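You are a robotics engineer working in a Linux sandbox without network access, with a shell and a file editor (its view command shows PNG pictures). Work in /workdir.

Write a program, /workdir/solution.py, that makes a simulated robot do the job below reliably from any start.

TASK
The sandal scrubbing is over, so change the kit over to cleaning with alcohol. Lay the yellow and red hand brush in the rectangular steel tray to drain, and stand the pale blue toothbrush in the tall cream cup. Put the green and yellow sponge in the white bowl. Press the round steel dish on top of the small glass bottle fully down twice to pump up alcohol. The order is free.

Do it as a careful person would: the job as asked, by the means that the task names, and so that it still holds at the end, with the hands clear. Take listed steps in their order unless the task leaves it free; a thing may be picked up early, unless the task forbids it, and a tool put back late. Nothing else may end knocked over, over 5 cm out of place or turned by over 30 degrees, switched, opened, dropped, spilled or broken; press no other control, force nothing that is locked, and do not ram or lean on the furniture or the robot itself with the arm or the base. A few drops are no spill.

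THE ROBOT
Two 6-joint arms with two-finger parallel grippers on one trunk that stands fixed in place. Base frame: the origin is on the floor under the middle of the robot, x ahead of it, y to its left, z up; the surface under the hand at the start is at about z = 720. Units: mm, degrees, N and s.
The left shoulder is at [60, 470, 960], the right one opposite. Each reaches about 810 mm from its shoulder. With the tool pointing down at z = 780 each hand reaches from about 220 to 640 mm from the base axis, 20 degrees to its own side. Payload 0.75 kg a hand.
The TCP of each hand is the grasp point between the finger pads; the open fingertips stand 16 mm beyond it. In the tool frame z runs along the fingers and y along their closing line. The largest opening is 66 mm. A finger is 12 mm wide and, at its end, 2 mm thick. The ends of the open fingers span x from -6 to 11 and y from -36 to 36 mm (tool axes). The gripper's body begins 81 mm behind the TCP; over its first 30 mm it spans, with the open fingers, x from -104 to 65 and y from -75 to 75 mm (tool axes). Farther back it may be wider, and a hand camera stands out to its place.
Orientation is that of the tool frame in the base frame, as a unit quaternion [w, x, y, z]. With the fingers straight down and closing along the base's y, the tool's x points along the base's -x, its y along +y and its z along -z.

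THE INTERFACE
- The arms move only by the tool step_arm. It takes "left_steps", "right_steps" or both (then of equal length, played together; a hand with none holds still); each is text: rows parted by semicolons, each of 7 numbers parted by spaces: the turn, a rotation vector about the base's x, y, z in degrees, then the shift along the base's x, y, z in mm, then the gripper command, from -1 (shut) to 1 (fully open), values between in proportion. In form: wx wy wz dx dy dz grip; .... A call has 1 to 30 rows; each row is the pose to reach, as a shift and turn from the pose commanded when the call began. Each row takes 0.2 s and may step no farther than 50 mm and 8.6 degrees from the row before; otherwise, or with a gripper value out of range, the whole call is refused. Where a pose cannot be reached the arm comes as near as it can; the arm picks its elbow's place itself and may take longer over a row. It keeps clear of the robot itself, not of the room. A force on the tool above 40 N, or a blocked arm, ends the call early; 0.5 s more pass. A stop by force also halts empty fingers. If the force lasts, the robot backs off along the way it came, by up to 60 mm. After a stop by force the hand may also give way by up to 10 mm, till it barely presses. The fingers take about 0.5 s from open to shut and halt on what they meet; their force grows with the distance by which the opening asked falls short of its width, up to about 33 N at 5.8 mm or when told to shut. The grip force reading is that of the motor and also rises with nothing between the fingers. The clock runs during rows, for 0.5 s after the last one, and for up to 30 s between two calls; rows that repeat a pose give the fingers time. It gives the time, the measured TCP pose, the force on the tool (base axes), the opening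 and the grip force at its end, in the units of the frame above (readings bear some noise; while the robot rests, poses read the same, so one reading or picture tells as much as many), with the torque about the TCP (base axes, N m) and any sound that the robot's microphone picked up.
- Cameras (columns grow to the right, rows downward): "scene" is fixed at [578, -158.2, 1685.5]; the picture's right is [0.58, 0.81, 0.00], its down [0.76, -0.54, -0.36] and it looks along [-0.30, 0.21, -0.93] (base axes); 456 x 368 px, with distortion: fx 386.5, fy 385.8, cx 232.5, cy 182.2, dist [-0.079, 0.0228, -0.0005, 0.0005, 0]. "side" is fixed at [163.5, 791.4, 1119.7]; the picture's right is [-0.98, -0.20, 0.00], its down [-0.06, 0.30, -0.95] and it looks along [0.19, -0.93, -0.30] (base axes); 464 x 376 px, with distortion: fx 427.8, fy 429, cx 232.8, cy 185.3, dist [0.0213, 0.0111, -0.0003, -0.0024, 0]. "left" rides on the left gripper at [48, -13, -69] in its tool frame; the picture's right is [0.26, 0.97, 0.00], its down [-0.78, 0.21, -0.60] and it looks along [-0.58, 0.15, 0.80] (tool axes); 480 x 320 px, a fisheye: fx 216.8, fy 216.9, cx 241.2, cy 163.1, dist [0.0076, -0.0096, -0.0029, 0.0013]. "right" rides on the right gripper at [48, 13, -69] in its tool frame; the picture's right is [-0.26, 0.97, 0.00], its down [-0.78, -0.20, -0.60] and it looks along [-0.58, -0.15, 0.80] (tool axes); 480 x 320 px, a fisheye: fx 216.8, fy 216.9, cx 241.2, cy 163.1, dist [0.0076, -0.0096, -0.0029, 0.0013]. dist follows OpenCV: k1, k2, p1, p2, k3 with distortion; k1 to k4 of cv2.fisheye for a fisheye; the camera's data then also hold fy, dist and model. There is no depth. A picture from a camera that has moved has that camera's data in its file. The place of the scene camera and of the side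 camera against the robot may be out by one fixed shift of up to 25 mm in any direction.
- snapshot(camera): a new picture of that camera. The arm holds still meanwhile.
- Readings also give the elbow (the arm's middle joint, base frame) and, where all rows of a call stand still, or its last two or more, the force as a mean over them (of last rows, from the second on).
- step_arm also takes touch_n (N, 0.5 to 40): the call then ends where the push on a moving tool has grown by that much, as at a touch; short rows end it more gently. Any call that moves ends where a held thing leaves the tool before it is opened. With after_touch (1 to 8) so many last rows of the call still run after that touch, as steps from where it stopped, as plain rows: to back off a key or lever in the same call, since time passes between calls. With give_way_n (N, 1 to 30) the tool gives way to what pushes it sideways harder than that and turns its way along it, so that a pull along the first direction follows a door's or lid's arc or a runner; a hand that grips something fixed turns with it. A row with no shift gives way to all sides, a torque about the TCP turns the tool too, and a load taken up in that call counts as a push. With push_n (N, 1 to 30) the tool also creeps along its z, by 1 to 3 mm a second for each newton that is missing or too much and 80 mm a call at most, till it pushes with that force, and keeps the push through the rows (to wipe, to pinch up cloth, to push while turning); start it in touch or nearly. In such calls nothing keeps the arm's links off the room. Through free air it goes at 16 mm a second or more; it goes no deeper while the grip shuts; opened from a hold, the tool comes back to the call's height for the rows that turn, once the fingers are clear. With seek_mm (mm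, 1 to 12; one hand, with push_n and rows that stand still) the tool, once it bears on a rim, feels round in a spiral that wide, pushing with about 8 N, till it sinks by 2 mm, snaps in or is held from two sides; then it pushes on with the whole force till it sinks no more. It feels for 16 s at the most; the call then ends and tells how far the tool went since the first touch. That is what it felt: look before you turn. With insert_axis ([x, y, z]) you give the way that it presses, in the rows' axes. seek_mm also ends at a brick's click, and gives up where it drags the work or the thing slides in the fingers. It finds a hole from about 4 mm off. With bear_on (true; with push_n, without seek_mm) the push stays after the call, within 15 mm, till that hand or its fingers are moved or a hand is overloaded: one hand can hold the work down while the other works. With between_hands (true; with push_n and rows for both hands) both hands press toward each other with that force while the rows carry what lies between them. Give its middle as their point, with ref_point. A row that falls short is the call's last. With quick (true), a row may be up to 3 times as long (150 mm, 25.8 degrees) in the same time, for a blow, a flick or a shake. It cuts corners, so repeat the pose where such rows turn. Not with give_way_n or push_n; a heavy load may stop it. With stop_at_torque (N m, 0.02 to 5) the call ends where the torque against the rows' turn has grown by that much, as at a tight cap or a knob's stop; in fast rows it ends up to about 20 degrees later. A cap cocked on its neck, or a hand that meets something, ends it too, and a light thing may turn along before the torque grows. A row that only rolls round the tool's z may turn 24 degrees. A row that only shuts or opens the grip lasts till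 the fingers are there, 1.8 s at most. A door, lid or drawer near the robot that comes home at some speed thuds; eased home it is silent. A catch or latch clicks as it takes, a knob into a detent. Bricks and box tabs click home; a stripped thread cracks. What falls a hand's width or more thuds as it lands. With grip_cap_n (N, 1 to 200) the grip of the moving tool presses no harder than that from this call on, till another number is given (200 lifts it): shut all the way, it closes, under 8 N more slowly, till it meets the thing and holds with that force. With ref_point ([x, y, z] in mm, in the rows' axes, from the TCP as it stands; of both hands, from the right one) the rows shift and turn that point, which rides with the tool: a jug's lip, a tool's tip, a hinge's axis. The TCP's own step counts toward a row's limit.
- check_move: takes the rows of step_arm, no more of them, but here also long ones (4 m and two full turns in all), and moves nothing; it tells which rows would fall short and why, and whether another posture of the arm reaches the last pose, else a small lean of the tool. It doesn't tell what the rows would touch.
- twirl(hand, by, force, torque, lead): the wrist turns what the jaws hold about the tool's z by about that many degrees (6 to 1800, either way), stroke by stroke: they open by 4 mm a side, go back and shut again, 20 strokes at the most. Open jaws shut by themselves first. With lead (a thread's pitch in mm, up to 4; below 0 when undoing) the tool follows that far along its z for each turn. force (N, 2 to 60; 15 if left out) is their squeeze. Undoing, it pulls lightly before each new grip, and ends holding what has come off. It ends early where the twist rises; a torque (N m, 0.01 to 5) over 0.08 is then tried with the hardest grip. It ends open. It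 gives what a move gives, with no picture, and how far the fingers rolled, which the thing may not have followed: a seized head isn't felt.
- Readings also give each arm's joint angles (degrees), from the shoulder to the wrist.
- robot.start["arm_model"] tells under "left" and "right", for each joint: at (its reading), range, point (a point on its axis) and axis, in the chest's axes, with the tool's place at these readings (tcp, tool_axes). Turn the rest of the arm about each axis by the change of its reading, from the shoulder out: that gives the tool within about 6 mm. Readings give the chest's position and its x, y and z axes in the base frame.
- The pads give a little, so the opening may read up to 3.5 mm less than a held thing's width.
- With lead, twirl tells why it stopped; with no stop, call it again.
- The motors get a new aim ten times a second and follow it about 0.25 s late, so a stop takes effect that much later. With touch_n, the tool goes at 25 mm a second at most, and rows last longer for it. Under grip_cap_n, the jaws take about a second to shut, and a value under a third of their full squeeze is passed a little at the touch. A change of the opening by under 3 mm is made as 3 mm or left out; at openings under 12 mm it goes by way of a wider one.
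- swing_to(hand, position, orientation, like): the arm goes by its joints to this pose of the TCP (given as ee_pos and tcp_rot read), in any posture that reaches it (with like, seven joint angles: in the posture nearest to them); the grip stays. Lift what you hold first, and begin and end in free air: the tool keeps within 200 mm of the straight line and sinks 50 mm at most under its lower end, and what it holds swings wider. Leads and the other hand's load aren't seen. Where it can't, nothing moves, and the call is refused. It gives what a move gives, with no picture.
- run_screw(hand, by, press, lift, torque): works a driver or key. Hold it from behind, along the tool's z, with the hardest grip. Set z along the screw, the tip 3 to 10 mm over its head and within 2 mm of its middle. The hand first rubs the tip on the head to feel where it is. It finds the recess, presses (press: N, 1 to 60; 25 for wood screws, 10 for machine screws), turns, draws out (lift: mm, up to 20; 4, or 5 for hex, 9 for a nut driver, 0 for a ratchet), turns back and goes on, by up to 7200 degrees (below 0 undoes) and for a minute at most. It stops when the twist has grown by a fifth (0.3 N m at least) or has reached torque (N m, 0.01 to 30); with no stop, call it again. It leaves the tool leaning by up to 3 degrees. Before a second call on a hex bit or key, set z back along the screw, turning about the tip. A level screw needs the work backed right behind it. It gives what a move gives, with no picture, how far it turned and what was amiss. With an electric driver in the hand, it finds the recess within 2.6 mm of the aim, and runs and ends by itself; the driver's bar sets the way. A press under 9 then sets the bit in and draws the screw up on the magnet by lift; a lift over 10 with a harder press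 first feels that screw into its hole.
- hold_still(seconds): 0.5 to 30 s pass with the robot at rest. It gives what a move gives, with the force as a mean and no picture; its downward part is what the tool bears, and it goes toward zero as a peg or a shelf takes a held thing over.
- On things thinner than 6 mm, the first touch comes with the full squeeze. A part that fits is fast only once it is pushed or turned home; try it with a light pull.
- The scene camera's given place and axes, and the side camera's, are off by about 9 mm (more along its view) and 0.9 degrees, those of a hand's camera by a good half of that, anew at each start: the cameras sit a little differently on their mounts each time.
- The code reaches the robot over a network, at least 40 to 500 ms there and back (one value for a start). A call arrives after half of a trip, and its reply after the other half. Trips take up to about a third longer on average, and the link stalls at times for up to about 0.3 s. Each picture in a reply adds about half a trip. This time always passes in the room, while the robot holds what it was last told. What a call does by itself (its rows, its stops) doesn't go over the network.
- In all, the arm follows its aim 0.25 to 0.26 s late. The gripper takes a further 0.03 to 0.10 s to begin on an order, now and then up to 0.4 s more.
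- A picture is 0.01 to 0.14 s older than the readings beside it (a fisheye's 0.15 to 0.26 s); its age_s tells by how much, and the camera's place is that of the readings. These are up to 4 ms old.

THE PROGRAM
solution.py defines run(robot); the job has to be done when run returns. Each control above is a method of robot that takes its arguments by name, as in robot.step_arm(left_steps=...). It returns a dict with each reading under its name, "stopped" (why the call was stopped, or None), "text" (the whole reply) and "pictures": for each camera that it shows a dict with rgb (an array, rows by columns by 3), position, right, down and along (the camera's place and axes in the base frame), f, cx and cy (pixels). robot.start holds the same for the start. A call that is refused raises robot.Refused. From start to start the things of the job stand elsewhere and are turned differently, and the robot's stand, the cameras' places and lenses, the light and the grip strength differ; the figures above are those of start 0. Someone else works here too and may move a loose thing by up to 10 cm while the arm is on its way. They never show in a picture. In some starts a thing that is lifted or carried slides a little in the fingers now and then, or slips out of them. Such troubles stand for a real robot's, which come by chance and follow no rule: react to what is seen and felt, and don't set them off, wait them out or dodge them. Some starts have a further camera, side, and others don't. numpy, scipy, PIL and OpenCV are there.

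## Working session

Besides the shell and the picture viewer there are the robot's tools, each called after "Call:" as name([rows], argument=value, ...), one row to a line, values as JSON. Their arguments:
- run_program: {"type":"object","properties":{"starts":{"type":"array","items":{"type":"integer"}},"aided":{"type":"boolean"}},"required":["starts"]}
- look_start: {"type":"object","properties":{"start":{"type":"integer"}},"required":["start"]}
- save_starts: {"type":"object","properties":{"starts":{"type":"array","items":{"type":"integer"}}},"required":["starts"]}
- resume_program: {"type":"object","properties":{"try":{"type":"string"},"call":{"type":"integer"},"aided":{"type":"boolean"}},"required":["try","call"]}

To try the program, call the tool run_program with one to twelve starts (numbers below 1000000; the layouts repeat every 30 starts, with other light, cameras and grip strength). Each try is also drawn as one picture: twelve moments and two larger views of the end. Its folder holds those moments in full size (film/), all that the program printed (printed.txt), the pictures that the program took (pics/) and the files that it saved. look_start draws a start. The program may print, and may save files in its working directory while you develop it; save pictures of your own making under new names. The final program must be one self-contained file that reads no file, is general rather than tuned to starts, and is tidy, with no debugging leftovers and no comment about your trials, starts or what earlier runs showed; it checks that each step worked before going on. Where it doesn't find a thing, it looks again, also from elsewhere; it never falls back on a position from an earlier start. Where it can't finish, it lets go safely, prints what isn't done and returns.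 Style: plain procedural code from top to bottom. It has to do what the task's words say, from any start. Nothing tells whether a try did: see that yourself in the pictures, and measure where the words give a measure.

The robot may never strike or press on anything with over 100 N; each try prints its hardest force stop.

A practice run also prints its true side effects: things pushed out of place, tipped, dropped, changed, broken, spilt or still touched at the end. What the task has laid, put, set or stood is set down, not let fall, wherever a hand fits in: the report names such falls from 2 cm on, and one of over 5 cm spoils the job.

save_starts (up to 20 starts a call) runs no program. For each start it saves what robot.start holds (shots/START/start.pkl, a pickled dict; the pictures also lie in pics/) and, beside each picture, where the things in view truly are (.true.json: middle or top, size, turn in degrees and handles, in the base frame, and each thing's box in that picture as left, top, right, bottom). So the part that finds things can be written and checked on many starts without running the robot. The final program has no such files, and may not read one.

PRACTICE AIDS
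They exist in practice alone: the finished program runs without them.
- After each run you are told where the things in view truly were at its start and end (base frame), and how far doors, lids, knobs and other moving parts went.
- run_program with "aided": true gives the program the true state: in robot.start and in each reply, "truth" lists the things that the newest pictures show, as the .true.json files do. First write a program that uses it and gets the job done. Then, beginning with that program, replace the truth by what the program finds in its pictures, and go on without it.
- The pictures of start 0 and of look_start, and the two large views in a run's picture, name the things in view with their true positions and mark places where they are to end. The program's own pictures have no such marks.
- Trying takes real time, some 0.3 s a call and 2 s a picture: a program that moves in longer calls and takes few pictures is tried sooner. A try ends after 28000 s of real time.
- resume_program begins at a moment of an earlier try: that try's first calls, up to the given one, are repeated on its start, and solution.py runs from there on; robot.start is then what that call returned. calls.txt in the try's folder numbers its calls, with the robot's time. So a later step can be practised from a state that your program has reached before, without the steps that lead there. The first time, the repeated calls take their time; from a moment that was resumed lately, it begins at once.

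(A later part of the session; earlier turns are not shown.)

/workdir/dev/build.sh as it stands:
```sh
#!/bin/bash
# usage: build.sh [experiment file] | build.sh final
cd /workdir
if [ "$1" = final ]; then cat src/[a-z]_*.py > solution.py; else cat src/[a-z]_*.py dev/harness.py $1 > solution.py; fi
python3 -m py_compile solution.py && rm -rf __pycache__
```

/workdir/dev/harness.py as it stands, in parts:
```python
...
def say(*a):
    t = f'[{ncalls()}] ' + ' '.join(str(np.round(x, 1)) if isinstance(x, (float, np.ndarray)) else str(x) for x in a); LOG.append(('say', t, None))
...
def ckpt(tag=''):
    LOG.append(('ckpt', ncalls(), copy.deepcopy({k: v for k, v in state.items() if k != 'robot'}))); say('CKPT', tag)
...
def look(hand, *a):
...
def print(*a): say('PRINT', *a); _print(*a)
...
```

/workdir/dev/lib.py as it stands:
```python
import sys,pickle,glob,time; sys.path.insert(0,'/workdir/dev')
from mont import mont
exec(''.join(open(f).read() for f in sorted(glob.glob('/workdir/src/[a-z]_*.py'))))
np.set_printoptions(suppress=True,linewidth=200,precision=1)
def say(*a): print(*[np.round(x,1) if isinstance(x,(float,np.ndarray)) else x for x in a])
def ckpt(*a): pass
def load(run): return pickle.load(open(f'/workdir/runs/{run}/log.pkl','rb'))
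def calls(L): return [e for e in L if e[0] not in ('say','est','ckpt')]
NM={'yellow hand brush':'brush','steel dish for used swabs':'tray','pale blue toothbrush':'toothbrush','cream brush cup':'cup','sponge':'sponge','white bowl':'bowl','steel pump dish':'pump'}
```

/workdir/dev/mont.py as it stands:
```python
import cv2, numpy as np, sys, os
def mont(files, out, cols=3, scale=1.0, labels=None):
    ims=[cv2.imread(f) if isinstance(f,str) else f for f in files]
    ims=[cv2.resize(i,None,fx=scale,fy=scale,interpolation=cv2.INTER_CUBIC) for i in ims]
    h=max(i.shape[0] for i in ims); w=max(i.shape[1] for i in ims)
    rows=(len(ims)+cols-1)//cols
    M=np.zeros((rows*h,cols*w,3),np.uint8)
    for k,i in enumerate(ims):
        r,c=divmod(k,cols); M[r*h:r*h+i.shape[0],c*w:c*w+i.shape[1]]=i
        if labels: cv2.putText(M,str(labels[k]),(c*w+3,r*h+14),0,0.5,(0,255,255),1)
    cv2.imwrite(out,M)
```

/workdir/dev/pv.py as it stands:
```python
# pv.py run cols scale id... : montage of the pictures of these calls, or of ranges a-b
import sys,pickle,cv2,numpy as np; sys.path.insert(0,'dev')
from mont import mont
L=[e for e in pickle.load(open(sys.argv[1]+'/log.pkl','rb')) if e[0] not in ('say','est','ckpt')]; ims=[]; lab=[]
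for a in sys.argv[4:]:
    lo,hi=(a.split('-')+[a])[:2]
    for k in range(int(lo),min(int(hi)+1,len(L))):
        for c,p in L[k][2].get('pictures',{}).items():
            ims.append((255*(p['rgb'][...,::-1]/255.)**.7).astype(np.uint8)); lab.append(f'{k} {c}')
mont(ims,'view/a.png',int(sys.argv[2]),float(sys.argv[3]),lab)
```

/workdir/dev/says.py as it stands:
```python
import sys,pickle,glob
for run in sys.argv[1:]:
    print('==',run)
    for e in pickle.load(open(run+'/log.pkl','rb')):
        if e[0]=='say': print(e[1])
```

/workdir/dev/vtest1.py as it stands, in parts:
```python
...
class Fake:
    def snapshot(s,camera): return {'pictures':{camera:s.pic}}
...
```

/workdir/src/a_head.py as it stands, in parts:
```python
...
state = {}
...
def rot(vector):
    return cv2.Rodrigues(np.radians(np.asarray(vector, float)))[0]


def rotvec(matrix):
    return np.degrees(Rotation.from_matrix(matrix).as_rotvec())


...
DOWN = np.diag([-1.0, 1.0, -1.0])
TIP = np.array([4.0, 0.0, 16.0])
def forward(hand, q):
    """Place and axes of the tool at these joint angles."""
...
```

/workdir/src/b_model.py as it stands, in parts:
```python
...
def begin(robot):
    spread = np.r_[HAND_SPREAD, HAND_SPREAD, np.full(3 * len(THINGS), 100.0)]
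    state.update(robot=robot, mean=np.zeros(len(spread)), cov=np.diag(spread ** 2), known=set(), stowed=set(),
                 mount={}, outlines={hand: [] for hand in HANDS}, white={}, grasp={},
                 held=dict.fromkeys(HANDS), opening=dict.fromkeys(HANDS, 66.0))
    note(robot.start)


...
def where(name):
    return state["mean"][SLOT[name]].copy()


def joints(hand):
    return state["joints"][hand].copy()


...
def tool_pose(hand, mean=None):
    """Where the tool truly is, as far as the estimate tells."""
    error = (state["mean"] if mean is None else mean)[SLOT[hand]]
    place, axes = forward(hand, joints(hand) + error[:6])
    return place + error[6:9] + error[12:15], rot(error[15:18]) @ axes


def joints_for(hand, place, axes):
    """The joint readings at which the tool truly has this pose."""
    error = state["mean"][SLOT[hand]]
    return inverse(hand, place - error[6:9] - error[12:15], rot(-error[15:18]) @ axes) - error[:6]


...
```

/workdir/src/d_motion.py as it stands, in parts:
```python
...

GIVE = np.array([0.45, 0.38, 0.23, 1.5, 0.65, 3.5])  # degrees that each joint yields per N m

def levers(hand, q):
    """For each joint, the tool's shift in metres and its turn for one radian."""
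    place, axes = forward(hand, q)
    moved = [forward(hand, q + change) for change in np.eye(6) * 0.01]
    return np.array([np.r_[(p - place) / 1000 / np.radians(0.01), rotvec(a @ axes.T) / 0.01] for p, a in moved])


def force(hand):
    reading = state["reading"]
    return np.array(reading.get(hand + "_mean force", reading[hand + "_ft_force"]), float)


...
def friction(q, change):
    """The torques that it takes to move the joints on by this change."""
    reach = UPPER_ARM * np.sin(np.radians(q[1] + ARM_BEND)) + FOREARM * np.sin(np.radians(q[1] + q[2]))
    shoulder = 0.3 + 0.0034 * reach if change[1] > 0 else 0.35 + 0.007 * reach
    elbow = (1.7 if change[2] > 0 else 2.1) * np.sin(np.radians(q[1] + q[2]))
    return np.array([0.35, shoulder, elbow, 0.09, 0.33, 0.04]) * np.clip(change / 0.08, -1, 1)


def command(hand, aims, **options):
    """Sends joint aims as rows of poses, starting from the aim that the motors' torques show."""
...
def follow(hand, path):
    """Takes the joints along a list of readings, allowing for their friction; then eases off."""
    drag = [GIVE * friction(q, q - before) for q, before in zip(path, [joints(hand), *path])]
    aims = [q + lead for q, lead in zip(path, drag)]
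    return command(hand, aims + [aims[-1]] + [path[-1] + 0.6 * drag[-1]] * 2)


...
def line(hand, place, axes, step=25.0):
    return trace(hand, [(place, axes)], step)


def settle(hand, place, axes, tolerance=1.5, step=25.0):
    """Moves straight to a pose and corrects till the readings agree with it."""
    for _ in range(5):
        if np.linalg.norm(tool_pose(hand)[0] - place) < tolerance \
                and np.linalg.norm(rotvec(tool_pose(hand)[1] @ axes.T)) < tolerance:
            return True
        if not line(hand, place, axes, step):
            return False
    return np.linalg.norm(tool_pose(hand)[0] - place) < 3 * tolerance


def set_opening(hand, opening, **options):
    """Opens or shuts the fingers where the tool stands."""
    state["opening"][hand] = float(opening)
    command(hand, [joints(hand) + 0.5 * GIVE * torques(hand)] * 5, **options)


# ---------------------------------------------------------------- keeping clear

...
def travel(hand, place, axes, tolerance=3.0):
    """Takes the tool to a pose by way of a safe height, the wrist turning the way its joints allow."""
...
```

Call:
run_program(starts=[1,2,3], aided=true)

```text
start 1: the program ran to its end; ended at 170 s after 108 calls; force stops 0; side effects: none; picture: runs/007_start1/film.png
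truly, at the start (base frame, mm): yellow hand brush middle [331.0, 124.0, 732.0], turned -32.0 degrees; steel dish for used swabs middle [410.0, 310.0, 729.0], turned -144.0 degrees; pale blue toothbrush middle [323.0, -26.0, 727.0], turned -27.0 degrees; cream brush cup middle [505.0, 16.0, 768.0], turned 51.0 degrees; sponge middle [302.0, -220.0, 736.0]; white bowl middle [498.0, -184.0, 750.0], turned 93.0 degrees; steel pump dish middle [380.0, -340.0, 815.0], slid to -0.0 (shut 0.0, open 6.0); steel pump collar middle [380.0, -340.0, 768.0], turned -90.0 degrees; glass pump bottle middle [380.0, -340.0, 760.0], turned -90.0 degrees
truly, at the end (base frame, mm): yellow hand brush middle [331.0, 124.0, 732.0], turned -32.0 degrees; steel dish for used swabs middle [410.0, 310.0, 729.0], turned -144.0 degrees; pale blue toothbrush middle [323.0, -26.0, 727.0], turned -27.0 degrees; cream brush cup middle [505.0, 16.0, 768.0], turned 51.0 degrees; sponge middle [302.0, -220.0, 736.0]; white bowl middle [498.0, -184.0, 750.0], turned 93.0 degrees; steel pump dish middle [380.0, -340.0, 815.0], slid to -0.0 (shut 0.0, open 6.0); steel pump collar middle [380.0, -340.0, 768.0], turned -90.0 degrees; glass pump bottle middle [380.0, -340.0, 760.0], turned -90.0 degrees; nail brush middle [520.0, -350.0, 737.0], turned -90.0 degrees
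truly, parts that move: steel pump dish slides from 0 (shut) to 6 (open) mm: -0 at the start, -0 to -0 on the way, -0 at the end; right box flap turns from -25 (shut) to 165 (open) degrees: -0.3 at the start, -0.3 to -0.3 on the way, -0.3 at the end

start 2: the program ran to its end; ended at 173 s after 108 calls; force stops 0; side effects: none; picture: runs/007_start2/film.png
truly, at the start (base frame, mm): yellow hand brush middle [340.0, 130.0, 732.0], turned 0.0 degrees; steel dish for used swabs middle [310.0, 242.0, 729.0], turned 71.0 degrees; pale blue toothbrush middle [339.0, 26.0, 727.0], turned -127.0 degrees; cream brush cup middle [506.0, 192.0, 768.0], turned 55.0 degrees; sponge middle [351.0, -170.0, 736.0]; white bowl middle [478.0, -127.0, 750.0], turned 84.0 degrees; steel pump dish middle [380.0, -290.0, 815.0], slid to -0.0 (shut 0.0, open 6.0); steel pump collar middle [380.0, -290.0, 768.0], turned -90.0 degrees; glass pump bottle middle [380.0, -290.0, 760.0], turned -90.0 degrees; nail brush middle [520.0, -300.0, 737.0], turned -90.0 degrees
truly, at the end (base frame, mm): yellow hand brush middle [340.0, 130.0, 732.0], turned 0.0 degrees; steel dish for used swabs middle [310.0, 242.0, 729.0], turned 71.0 degrees; pale blue toothbrush middle [339.0, 26.0, 727.0], turned -127.0 degrees; cream brush cup middle [506.0, 192.0, 768.0], turned 55.0 degrees; sponge middle [351.0, -170.0, 736.0]; white bowl middle [478.0, -127.0, 750.0], turned 84.0 degrees; steel pump dish middle [380.0, -290.0, 815.0], slid to -0.0 (shut 0.0, open 6.0); steel pump collar middle [380.0, -290.0, 768.0], turned -90.0 degrees; glass pump bottle middle [380.0, -290.0, 760.0], turned -90.0 degrees; nail brush middle [520.0, -300.0, 737.0], turned -90.0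 degrees
truly, parts that move: steel pump dish slides from 0 (shut) to 6 (open) mm: -0 at the start, -0 to -0 on the way, -0 at the end

start 3: the program ran to its end; ended at 186 s after 108 calls; force stops 0; side effects: none; picture: runs/007_start3/film.png
truly, at the start (base frame, mm): yellow hand brush middle [455.0, 229.0, 732.0], turned 93.0 degrees; steel dish for used swabs middle [376.0, 393.0, 729.0], turned 86.0 degrees; pale blue toothbrush middle [376.0, 157.0, 727.0], turned 66.0 degrees; cream brush cup middle [540.0, 217.0, 768.0], turned 95.0 degrees; sponge middle [373.0, -144.0, 736.0]; white bowl middle [508.0, 16.0, 750.0], turned -34.0 degrees; steel pump dish middle [430.0, -240.0, 815.0], slid to -0.0 (shut 0.0, open 6.0); steel pump collar middle [430.0, -240.0, 768.0], turned -90.0 degrees; glass pump bottle middle [430.0, -240.0, 760.0], turned -90.0 degrees; nail brush middle [570.0, -250.0, 737.0], turned -90.0 degrees
truly, at the end (base frame, mm): yellow hand brush middle [455.0, 229.0, 732.0], turned 93.0 degrees; steel dish for used swabs middle [376.0, 393.0, 729.0], turned 86.0 degrees; pale blue toothbrush middle [376.0, 157.0, 727.0], turned 66.0 degrees; cream brush cup middle [540.0, 217.0, 768.0], turned 95.0 degrees; sponge middle [373.0, -144.0, 736.0]; white bowl middle [508.0, 16.0, 750.0], turned -34.0 degrees; steel pump dish middle [430.0, -240.0, 815.0], slid to -0.0 (shut 0.0, open 6.0); steel pump collar middle [430.0, -240.0, 768.0], turned -90.0 degrees; glass pump bottle middle [430.0, -240.0, 760.0], turned -90.0 degrees; nail brush middle [570.0, -250.0, 737.0], turned -90.0 degrees
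truly, parts that move: steel pump dish slides from 0 (shut) to 6 (open) mm: -0 at the start, -0 to -0 on the way, -0 at the end
```

```bash
cd /workdir; cat > dev/ctl.py <<'EOF'
from lib import *
np.set_printoptions(precision=2)
D=[e[2] for r in sys.argv[1:] for e in load(r) if e[0]=='est' and e[1]=='follow' and len(e[2]['path'])<=2]
want=np.array([d['path'][-1]-d['q'] for d in D]); got=np.array([d['q1']-d['q'] for d in D]); t0=np.array([d['t'] for d in D]); t1=np.array([d['t1'] for d in D]); Q=np.array([d['q'] for d in D])
E=np.array([forward(d['hand'],d['q1'])[0]-forward(d['hand'],d['path'][-1])[0] for d in D]); E0=np.array([forward(d['hand'],d['q'])[0]-forward(d['hand'],d['path'][-1])[0] for d in D])
for lo,hi in ((20,60),(60,80),(80,105),(105,160)):
    k=(Q[:,2]>lo)&(Q[:,2]<hi); print(lo,hi,k.sum(),'before',np.sqrt((E0[k]**2).mean(0)),'after',np.sqrt((E[k]**2).mean(0)))
img=np.full((800,1800,3),255,np.uint8)
for j in range(6):
    for w,g,t,tt in zip(want[:,j],got[:,j],t0[:,j],t1[:,j]):
        c=(0,0,255) if t*w>0 else (255,0,0)
        cv2.circle(img,(int(150+300*j+np.clip(w*110,-145,145)),int(200-(g-w)*250)),2,c,-1)
        cv2.circle(img,(int(150+300*j+np.clip(w*110,-145,145)),int(600-tt*[200,40,60,800,300,1000][j])),2,c,-1)
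    for y in (200,600): cv2.drawMarker(img,(150+300*j,y),(0,0,0),0,290)
cv2.imwrite('/workdir/view/a.png',img)
EOF
python3 dev/ctl.py 007_start1 007_start2 007_start3
```

```text
20 60 71 before [7.78 6.25 5.14] after [1.26 1.29 2.61]
60 80 73 before [8.8  7.51 5.34] after [0.96 1.25 1.69]
80 105 72 before [4.71 6.57 5.03] after [1.01 0.97 1.38]
105 160 72 before [7.84 7.25 4.37] after [0.99 0.66 1.06]
```

View /workdir/view/a.png

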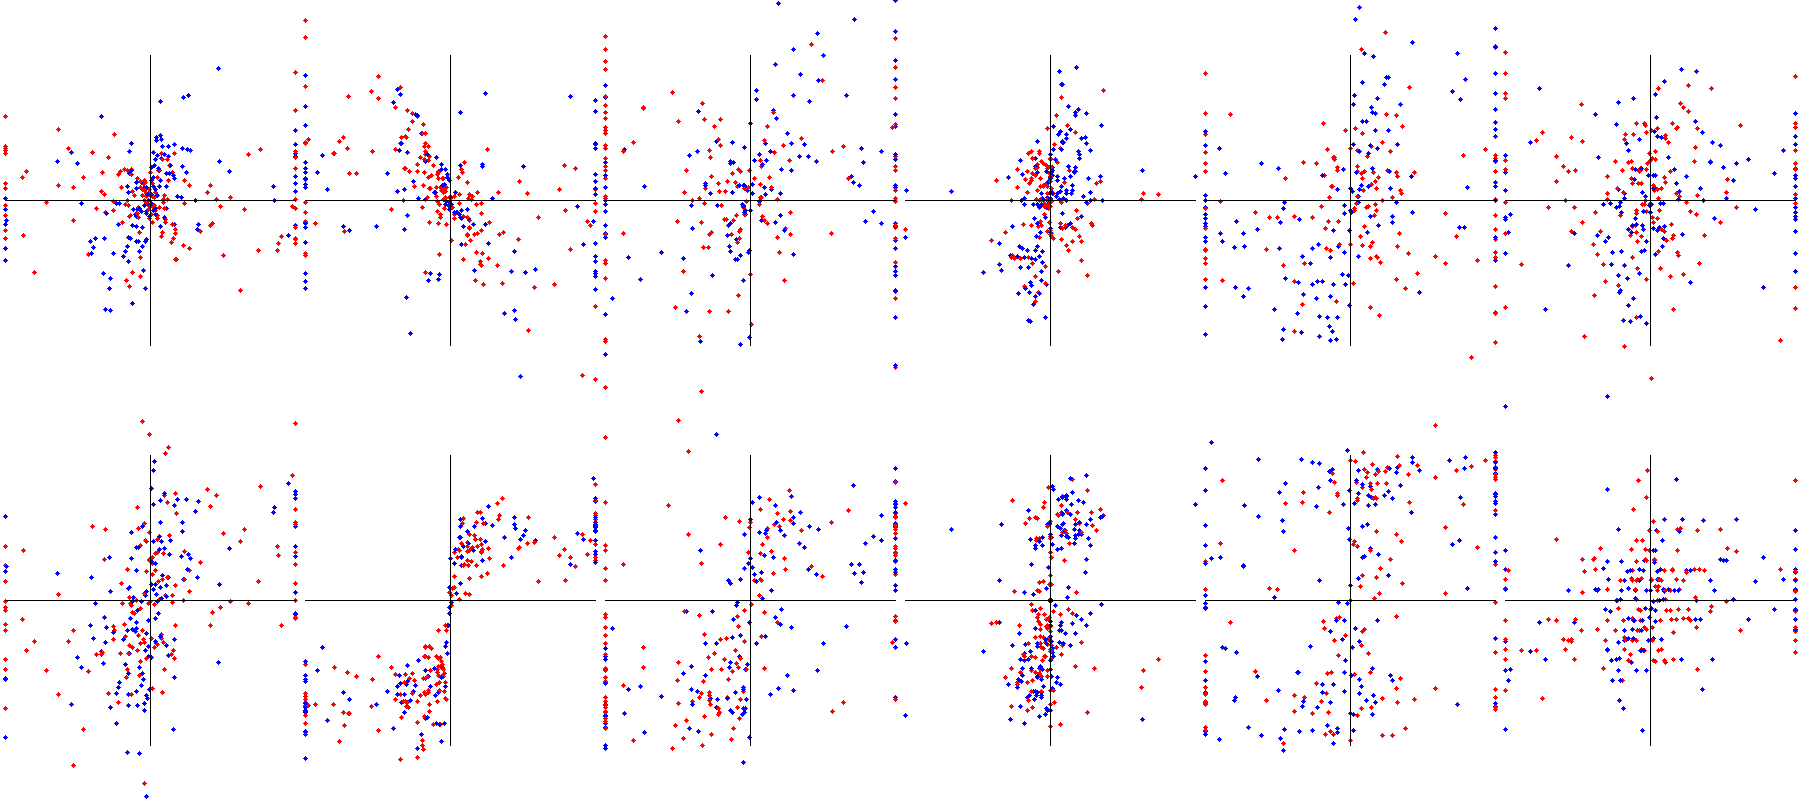

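```bash
cd /workdir && cat >> dev/ctl.py <<'EOF'
F=np.array([friction(d['path'][-1],w) for d,w in zip(D,want)])
for j in range(6):
    k=abs(want[:,j])>(0.6 if j==1 else 0.08); X=np.c_[F[k,j],-t0[k,j],want[k,j],np.ones(k.sum())]; c=np.linalg.lstsq(X,(got-want)[k,j],rcond=None)[0]
    print(j,k.sum(),'excess give on friction, on t0, slope, const',c,'sd',np.std((got-want)[k,j]).round(2),'->',np.std((got-want)[k,j]-X@c).round(2))
EOF
python3 dev/ctl.py 007_start1 007_start2 007_start3 | tail -6
```

```text
0 223 excess give on friction, on t0, slope, const [0.12 0.23 0.   0.  ] sd 0.17 -> 0.15
1 98 excess give on friction, on t0, slope, const [-0.03  0.06 -0.01 -0.06] sd 0.32 -> 0.27
2 257 excess give on friction, on t0, slope, const [ 0.08  0.05 -0.03  0.05] sd 0.35 -> 0.32
3 191 excess give on friction, on t0, slope, const [ 0.84  0.92 -0.   -0.  ] sd 0.2 -> 0.17
4 254 excess give on friction, on t0, slope, const [ 0.44  0.45 -0.03 -0.02] sd 0.33 -> 0.26
5 234 excess give on friction, on t0, slope, const [ 1.73  1.22 -0.02  0.01] sd 0.27 -> 0.26
```

```bash
cd /workdir && python3 - <<'EOF'
s=open('src/d_motion.py').read()
s=s.replace("GIVE = np.array([0.45, 0.38, 0.23, 1.5, 0.65, 3.5])","GIVE = np.array([0.3, 0.38, 0.2, 0.7, 0.38, 2.0])")
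a=s.index('def settle('); b=s.index('def set_opening(')
s=s[:a]+'''def settle(hand, place, axes, tolerance=1.5, step=25.0):
    """Moves straight to a pose and corrects till the readings agree; the shoulder sticks on tiny moves."""
    for _ in range(5):
        shift, turn = place - tool_pose(hand)[0], rotvec(axes @ tool_pose(hand)[1].T)
        if np.linalg.norm(shift) < tolerance and np.linalg.norm(turn) < 1 + tolerance:
            return True
        change = joints_for(hand, place, axes) - joints(hand)
        if abs(change[1]) < 0.55 and np.abs(change).max() < 3:
            weights = np.array([1, 1, 1, 0.07, 0.07, 0.07])
            others = (levers(hand, joints(hand)) * weights * np.array([[1], [0], [1], [1], [1], [1]])).T
            change = np.linalg.lstsq(others, np.r_[np.degrees(shift / 1000), turn] * weights, rcond=None)[0]
            follow(hand, [joints(hand) + change])
        else:
            line(hand, place, axes, step)
    return np.linalg.norm(tool_pose(hand)[0] - place) < 3 * tolerance


'''+s[b:]
open('src/d_motion.py','w').write(s)
EOF
cat > dev/exp4.py <<'EOF'
def experiment(robot):
    begin(robot); h = 'right'
    for y in (-150, -330):
        travel(h, np.array([320., y, 1030]), rot([0, -6, 0]) @ DOWN, 25); look(h)
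    set_opening(h, 0)
    def over(z): return np.r_[where('pump')[:2], 819 + z] - DOWN @ TIP, DOWN
    for z in (110, 55, 30):
        travel(h, *over(z), 2.0); say(z, look(h), where('pump'))
    ckpt()
    settle(h, *over(8), 1.0); robot.snapshot(camera=h)
    q = joints_for(h, *over(-3)); drag = friction(q, q - joints(h))
    for F in (0, 3, 6, 9, 12, 16, 20, 25, 30, 35):
        aim = q + GIVE * (drag + levers(h, q)[:, 2] * -F)
        command(h, [aim] * 4)
        say(F, 'tip', tool_pose(h)[0] + tool_pose(h)[1] @ TIP - np.r_[where('pump')[:2], 819], 'F', force(h), 'M', np.round(state['reading'][h + '_moment'], 2).tolist(), rotvec(tool_pose(h)[1] @ DOWN.T))
        if F in (0, 12, 25, 35): robot.snapshot(camera=h)
        if state['reading']['stopped']: break
    settle(h, *over(10), 3, 5); say('up', tool_pose(h)[0] + tool_pose(h)[1] @ TIP - np.r_[where('pump')[:2], 819])
    settle(h, *over(40), 3); look(h); say(where('pump'))
EOF
dev/build.sh dev/exp4.py
```

```text
(no output)
```

Call:
run_program(starts=[0,1,3], aided=true)

```text
start 0: the program ran to its end; ended at 46 s after 33 calls; force stops 0; side effects: none; picture: runs/008_start0/film.png
truly, at the start (base frame, mm): yellow hand brush middle [343.0, 243.0, 732.0], turned -127.0 degrees; steel dish for used swabs middle [471.0, 271.0, 729.0], turned -97.0 degrees; pale blue toothbrush middle [468.0, 34.0, 727.0], turned -173.0 degrees; cream brush cup middle [484.0, 137.0, 768.0], turned 28.0 degrees; sponge middle [363.0, -76.0, 736.0]; white bowl middle [490.0, -115.0, 750.0], turned 178.0 degrees; steel pump dish middle [380.0, -290.0, 815.0], slid to -0.0 (shut 0.0, open 6.0); steel pump collar middle [380.0, -290.0, 768.0], turned -90.0 degrees; glass pump bottle middle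 [380.0, -290.0, 760.0], turned -90.0 degrees; nail brush middle [520.0, -300.0, 737.0], turned -90.0 degrees; black right sandal middle [716.0, 60.0, 760.0], turned 136.0 degrees
truly, at the end (base frame, mm): yellow hand brush middle [343.0, 243.0, 732.0], turned -127.0 degrees; steel dish for used swabs middle [471.0, 271.0, 729.0], turned -97.0 degrees; pale blue toothbrush middle [468.0, 34.0, 727.0], turned -173.0 degrees; cream brush cup middle [484.0, 137.0, 768.0], turned 28.0 degrees; sponge middle [363.0, -76.0, 736.0]; white bowl middle [490.0, -115.0, 750.0], turned 178.0 degrees; steel pump dish middle [379.0, -291.0, 815.0], slid to -0.0 (shut 0.0, open 6.0); steel pump collar middle [379.0, -291.0, 768.0], turned -90.0 degrees; glass pump bottle middle [379.0, -291.0, 760.0], turned -90.0 degrees; nail brush middle [520.0, -300.0, 737.0], turned -90.0 degrees; white wipe middle [775.0, -291.0, 750.0], its own corners [[770.0, -213.0, 747.0], [708.0, -355.0, 721.0], [822.0, -379.0, 720.0], [794.0, -219.0, 744.0]], 58% lying open; yellow tape roll middle [780.0, -248.0, 735.0], turned -50.0 degrees; black right sandal middle [716.0, 60.0, 760.0], turned 136.0 degrees
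truly, parts that move: steel pump dish slides from 0 (shut) to 6 (open) mm: -0 at the start, -0 to 6 on the way, -0 at the end

start 1: the program ran to its end; ended at 44 s after 41 calls; force stops 0; side effects: none; picture: runs/008_start1/film.png
truly, at the start (base frame, mm): yellow hand brush middle [331.0, 124.0, 732.0], turned -32.0 degrees; steel dish for used swabs middle [410.0, 310.0, 729.0], turned -144.0 degrees; pale blue toothbrush middle [323.0, -26.0, 727.0], turned -27.0 degrees; cream brush cup middle [505.0, 16.0, 768.0], turned 51.0 degrees; sponge middle [302.0, -220.0, 736.0]; white bowl middle [498.0, -184.0, 750.0], turned 93.0 degrees; steel pump dish middle [380.0, -340.0, 815.0], slid to -0.0 (shut 0.0, open 6.0); steel pump collar middle [380.0, -340.0, 768.0], turned -90.0 degrees; glass pump bottle middle [380.0, -340.0, 760.0], turned -90.0 degrees
truly, at the end (base frame, mm): yellow hand brush middle [331.0, 124.0, 732.0], turned -32.0 degrees; steel dish for used swabs middle [410.0, 310.0, 729.0], turned -144.0 degrees; pale blue toothbrush middle [323.0, -26.0, 727.0], turned -27.0 degrees; cream brush cup middle [505.0, 16.0, 768.0], turned 51.0 degrees; sponge middle [302.0, -220.0, 736.0]; white bowl middle [498.0, -184.0, 750.0], turned 93.0 degrees; steel pump dish middle [380.0, -340.0, 815.0], slid to -0.0 (shut 0.0, open 6.0)
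truly, parts that move: steel pump dish slides from 0 (shut) to 6 (open) mm: -0 at the start, -0 to -0 on the way, -0 at the end

start 3: the program ran to its end; ended at 53 s after 33 calls; force stops 1, the hardest at 40 N; side effects: none; picture: runs/008_start3/film.png
truly, at the start (base frame, mm): yellow hand brush middle [455.0, 229.0, 732.0], turned 93.0 degrees; steel dish for used swabs middle [376.0, 393.0, 729.0], turned 86.0 degrees; pale blue toothbrush middle [376.0, 157.0, 727.0], turned 66.0 degrees; cream brush cup middle [540.0, 217.0, 768.0], turned 95.0 degrees; sponge middle [373.0, -144.0, 736.0]; white bowl middle [508.0, 16.0, 750.0], turned -34.0 degrees; steel pump dish middle [430.0, -240.0, 815.0], slid to -0.0 (shut 0.0, open 6.0); steel pump collar middle [430.0, -240.0, 768.0], turned -90.0 degrees; glass pump bottle middle [430.0, -240.0, 760.0], turned -90.0 degrees; nail brush middle [570.0, -250.0, 737.0], turned -90.0 degrees
truly, at the end (base frame, mm): yellow hand brush middle [455.0, 229.0, 732.0], turned 93.0 degrees; steel dish for used swabs middle [376.0, 393.0, 729.0], turned 86.0 degrees; pale blue toothbrush middle [376.0, 157.0, 727.0], turned 66.0 degrees; cream brush cup middle [540.0, 217.0, 768.0], turned 95.0 degrees; sponge middle [373.0, -144.0, 736.0]; white bowl middle [508.0, 16.0, 750.0], turned -34.0 degrees; steel pump dish middle [430.0, -239.0, 815.0], slid to -0.0 (shut 0.0, open 6.0); steel pump collar middle [430.0, -239.0, 768.0], turned -91.0 degrees; glass pump bottle middle [430.0, -239.0, 760.0], turned -91.0 degrees; nail brush middle [570.0, -250.0, 737.0], turned -90.0 degrees
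truly, parts that move: steel pump dish slides from 0 (shut) to 6 (open) mm: -0 at the start, -0 to 6 on the way, -0 at the end
```

```bash
cd /workdir; python3 dev/says.py runs/008_start*; python3 dev/pv.py runs/008_start1 4 .9 1-50; cp view/a.png view/b.png;  python3 dev/pv.py runs/008_start0 4 .9 5-50
```

```text
== runs/008_start0
[7] 110 {'pump', 'sponge', 'bowl', 'toothbrush'} [ 381.2 -291.7   -5.1]
[10] 55 {'pump', 'sponge', 'bowl', 'toothbrush'} [ 381.8 -292.    -4.8]
[13] 30 {'pump', 'sponge', 'bowl', 'toothbrush'} [ 381.9 -291.8   -4.5]
[13] CKPT 
[17] 0 tip [ 0.6  0.7 -0.3] F [0.3 1.1 9.6] M [-0.25, 0.31, -0.01] [ 0.2 -0.2  0. ]
[19] 3 tip [ 0.6  0.7 -0.7] F [ 2.2  1.8 12.7] M [-0.23, 0.31, 0.05] [ 0.2 -0.3  0. ]
[20] 6 tip [ 0.4  1.  -1. ] F [-2.4 -0.3 12.2] M [-0.11, 0.35, -0.07] [ 0.2 -0.3  0. ]
[21] 9 tip [ 0.8  0.5 -2.2] F [ 1.   2.7 15.9] M [-0.22, 0.3, 0.15] [ 0.2 -0.3  0. ]
[22] 12 tip [ 0.7  0.5 -2.5] F [-2.2 -0.3 14.7] M [0.25, -0.29, -0.02] [-0.1 -0.4  0. ]
[24] 16 tip [ 0.4  0.4 -3.3] F [-2.4  0.7 19.4] M [-0.08, -0.06, 0.04] [ 0.  -0.1  0. ]
[25] 20 tip [ 0.2  0.7 -4.1] F [ 7.   5.1 24.3] M [-0.08, 0.13, 0.05] [ 0.  -0.1  0.1]
[26] 25 tip [ 0.2  0.4 -5.9] F [ 6.9  5.6 30. ] M [-0.08, 0.31, -0.07] [-0.1 -0.2  0.3]
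[28] 30 tip [-0.6  0.1 -5.9] F [-1.4  1.5 29.5] M [0.22, -0.54, 0.02] [-0.2  0.   0.3]
[29] 35 tip [-0.6 -0.  -6.5] F [-3.2 -0.2 34.7] M [0.28, -0.49, 0.02] [-0.4  0.2  0.3]
[31] up [-2.3 -1.1  9.8]
[33] [ 382.  -292.    -4.1]
[33] real time 76
== runs/008_start1
[8] 110 set() [0. 0. 0.]
[11] 55 set() [0. 0. 0.]
[13] 30 set() [0. 0. 0.]
[13] CKPT 
[20] 0 tip [-0.1 -0.3 18.1] F [-1.1  1.2  3.7] M [-0.35, 0.02, -0.07] [0.1 0.  0.1]
[22] 3 tip [ 0.  -0.5 17.9] F [-0.7  0.6  4.9] M [-0.3, 0.02, -0.03] [0.1 0.  0.1]
[23] 6 tip [ 0.1 -0.7 17.7] F [-0.6  0.   4.6] M [-0.3, -0.03, -0.09] [0.  0.  0.1]
[24] 9 tip [ 0.5 -0.7 17.4] F [-0.1  0.1  4.1] M [-0.28, 0.0, -0.07] [0.  0.  0.1]
[25] 12 tip [ 0.6 -0.7 17.2] F [-0.8  0.1  3.9] M [-0.28, 0.02, -0.05] [0.  0.  0.1]
[27] 16 tip [ 0.6 -0.8 17. ] F [0.5 0.1 2.9] M [-0.27, -0.02, -0.04] [0.  0.  0.1]
[28] 20 tip [ 0.7 -0.9 16.9] F [-0.6 -0.5  3.1] M [-0.26, -0.01, -0.06] [0.  0.  0.1]
[29] 25 tip [ 0.5 -1.1 16.9] F [-0.5 -1.6  4.2] M [-0.22, 0.02, -0.06] [-0.1  0.   0.1]
[31] 30 tip [ 0.6 -1.1 16.8] F [-0.6 -2.1  3.6] M [-0.2, 0.01, -0.07] [-0.1  0.   0.1]
[32] 35 tip [ 0.6 -1.2 16.6] F [-0.9 -1.2  2.9] M [-0.23, 0.01, -0.06] [-0.1  0.   0.1]
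[38] up [ 0.9 -1.2 15.7]
[41] [0. 0. 0.]
[41] real time 64
== runs/008_start3
[8] 110 {'bowl', 'pump', 'sponge'} [ 426.  -239.8   -0.2]
[11] 55 {'bowl', 'pump', 'sponge'} [ 425.5 -239.7   -0.1]
[13] 30 {'bowl', 'pump', 'sponge'} [ 425.4 -239.8    0.1]
[13] CKPT 
[17] 0 tip [-0.3  0.3 -1. ] F [-0.3 -1.6  8.9] M [-0.05, 0.19, 0.02] [ 0.1 -0.6  0.1]
[19] 3 tip [-0.5  0.2 -1.5] F [-11.2  -6.7   8.3] M [0.12, -0.31, 0.08] [ 0.3 -0.3 -0. ]
[20] 6 tip [-0.5  0.3 -1.9] F [-8.5 -5.7  9.2] M [0.29, -0.22, -0.08] [ 0.1 -0.2 -0. ]
[21] 9 tip [-0.2  0.4 -2.9] F [ 4.8  2.3 13.6] M [-0.14, 0.48, -0.02] [-0.1 -0.2 -0. ]
[22] 12 tip [-0.7  0.2 -4.5] F [-4.1 -1.9 14.7] M [0.11, -0.19, -0.01] [-0.1 -0.  -0. ]
[24] 16 tip [-0.8 -0.  -6. ] F [ 4.3  2.8 19.4] M [0.12, -0.29, -0.01] [ 0.1  0.2 -0. ]
[25] 20 tip [-0.6 -0.1 -6.3] F [-3.5 -2.6 20.3] M [0.37, -0.37, -0.03] [-0.2  0.4 -0.1]
[26] 25 tip [-0.6 -0.2 -6.5] F [13.8  8.1 33. ] M [-0.19, 0.55, -0.05] [-0.2  0.3 -0.1]
[28] STOPPED stopped in row 3 (right hand): the force on the tool passed its limit at 40 N (the readings are from after the stop); the commanded pose is now the measured one
[28] 30 tip [-0.5 -1.4 -3.7] F [15.5  8.2 36.4] M [0.19, -0.21, -0.02] [-0.3  0.3 -0.4]
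[31] up [-0.1 -0.6  9.5]
[33] [ 425.4 -239.5    0.2]
[33] real time 82
```

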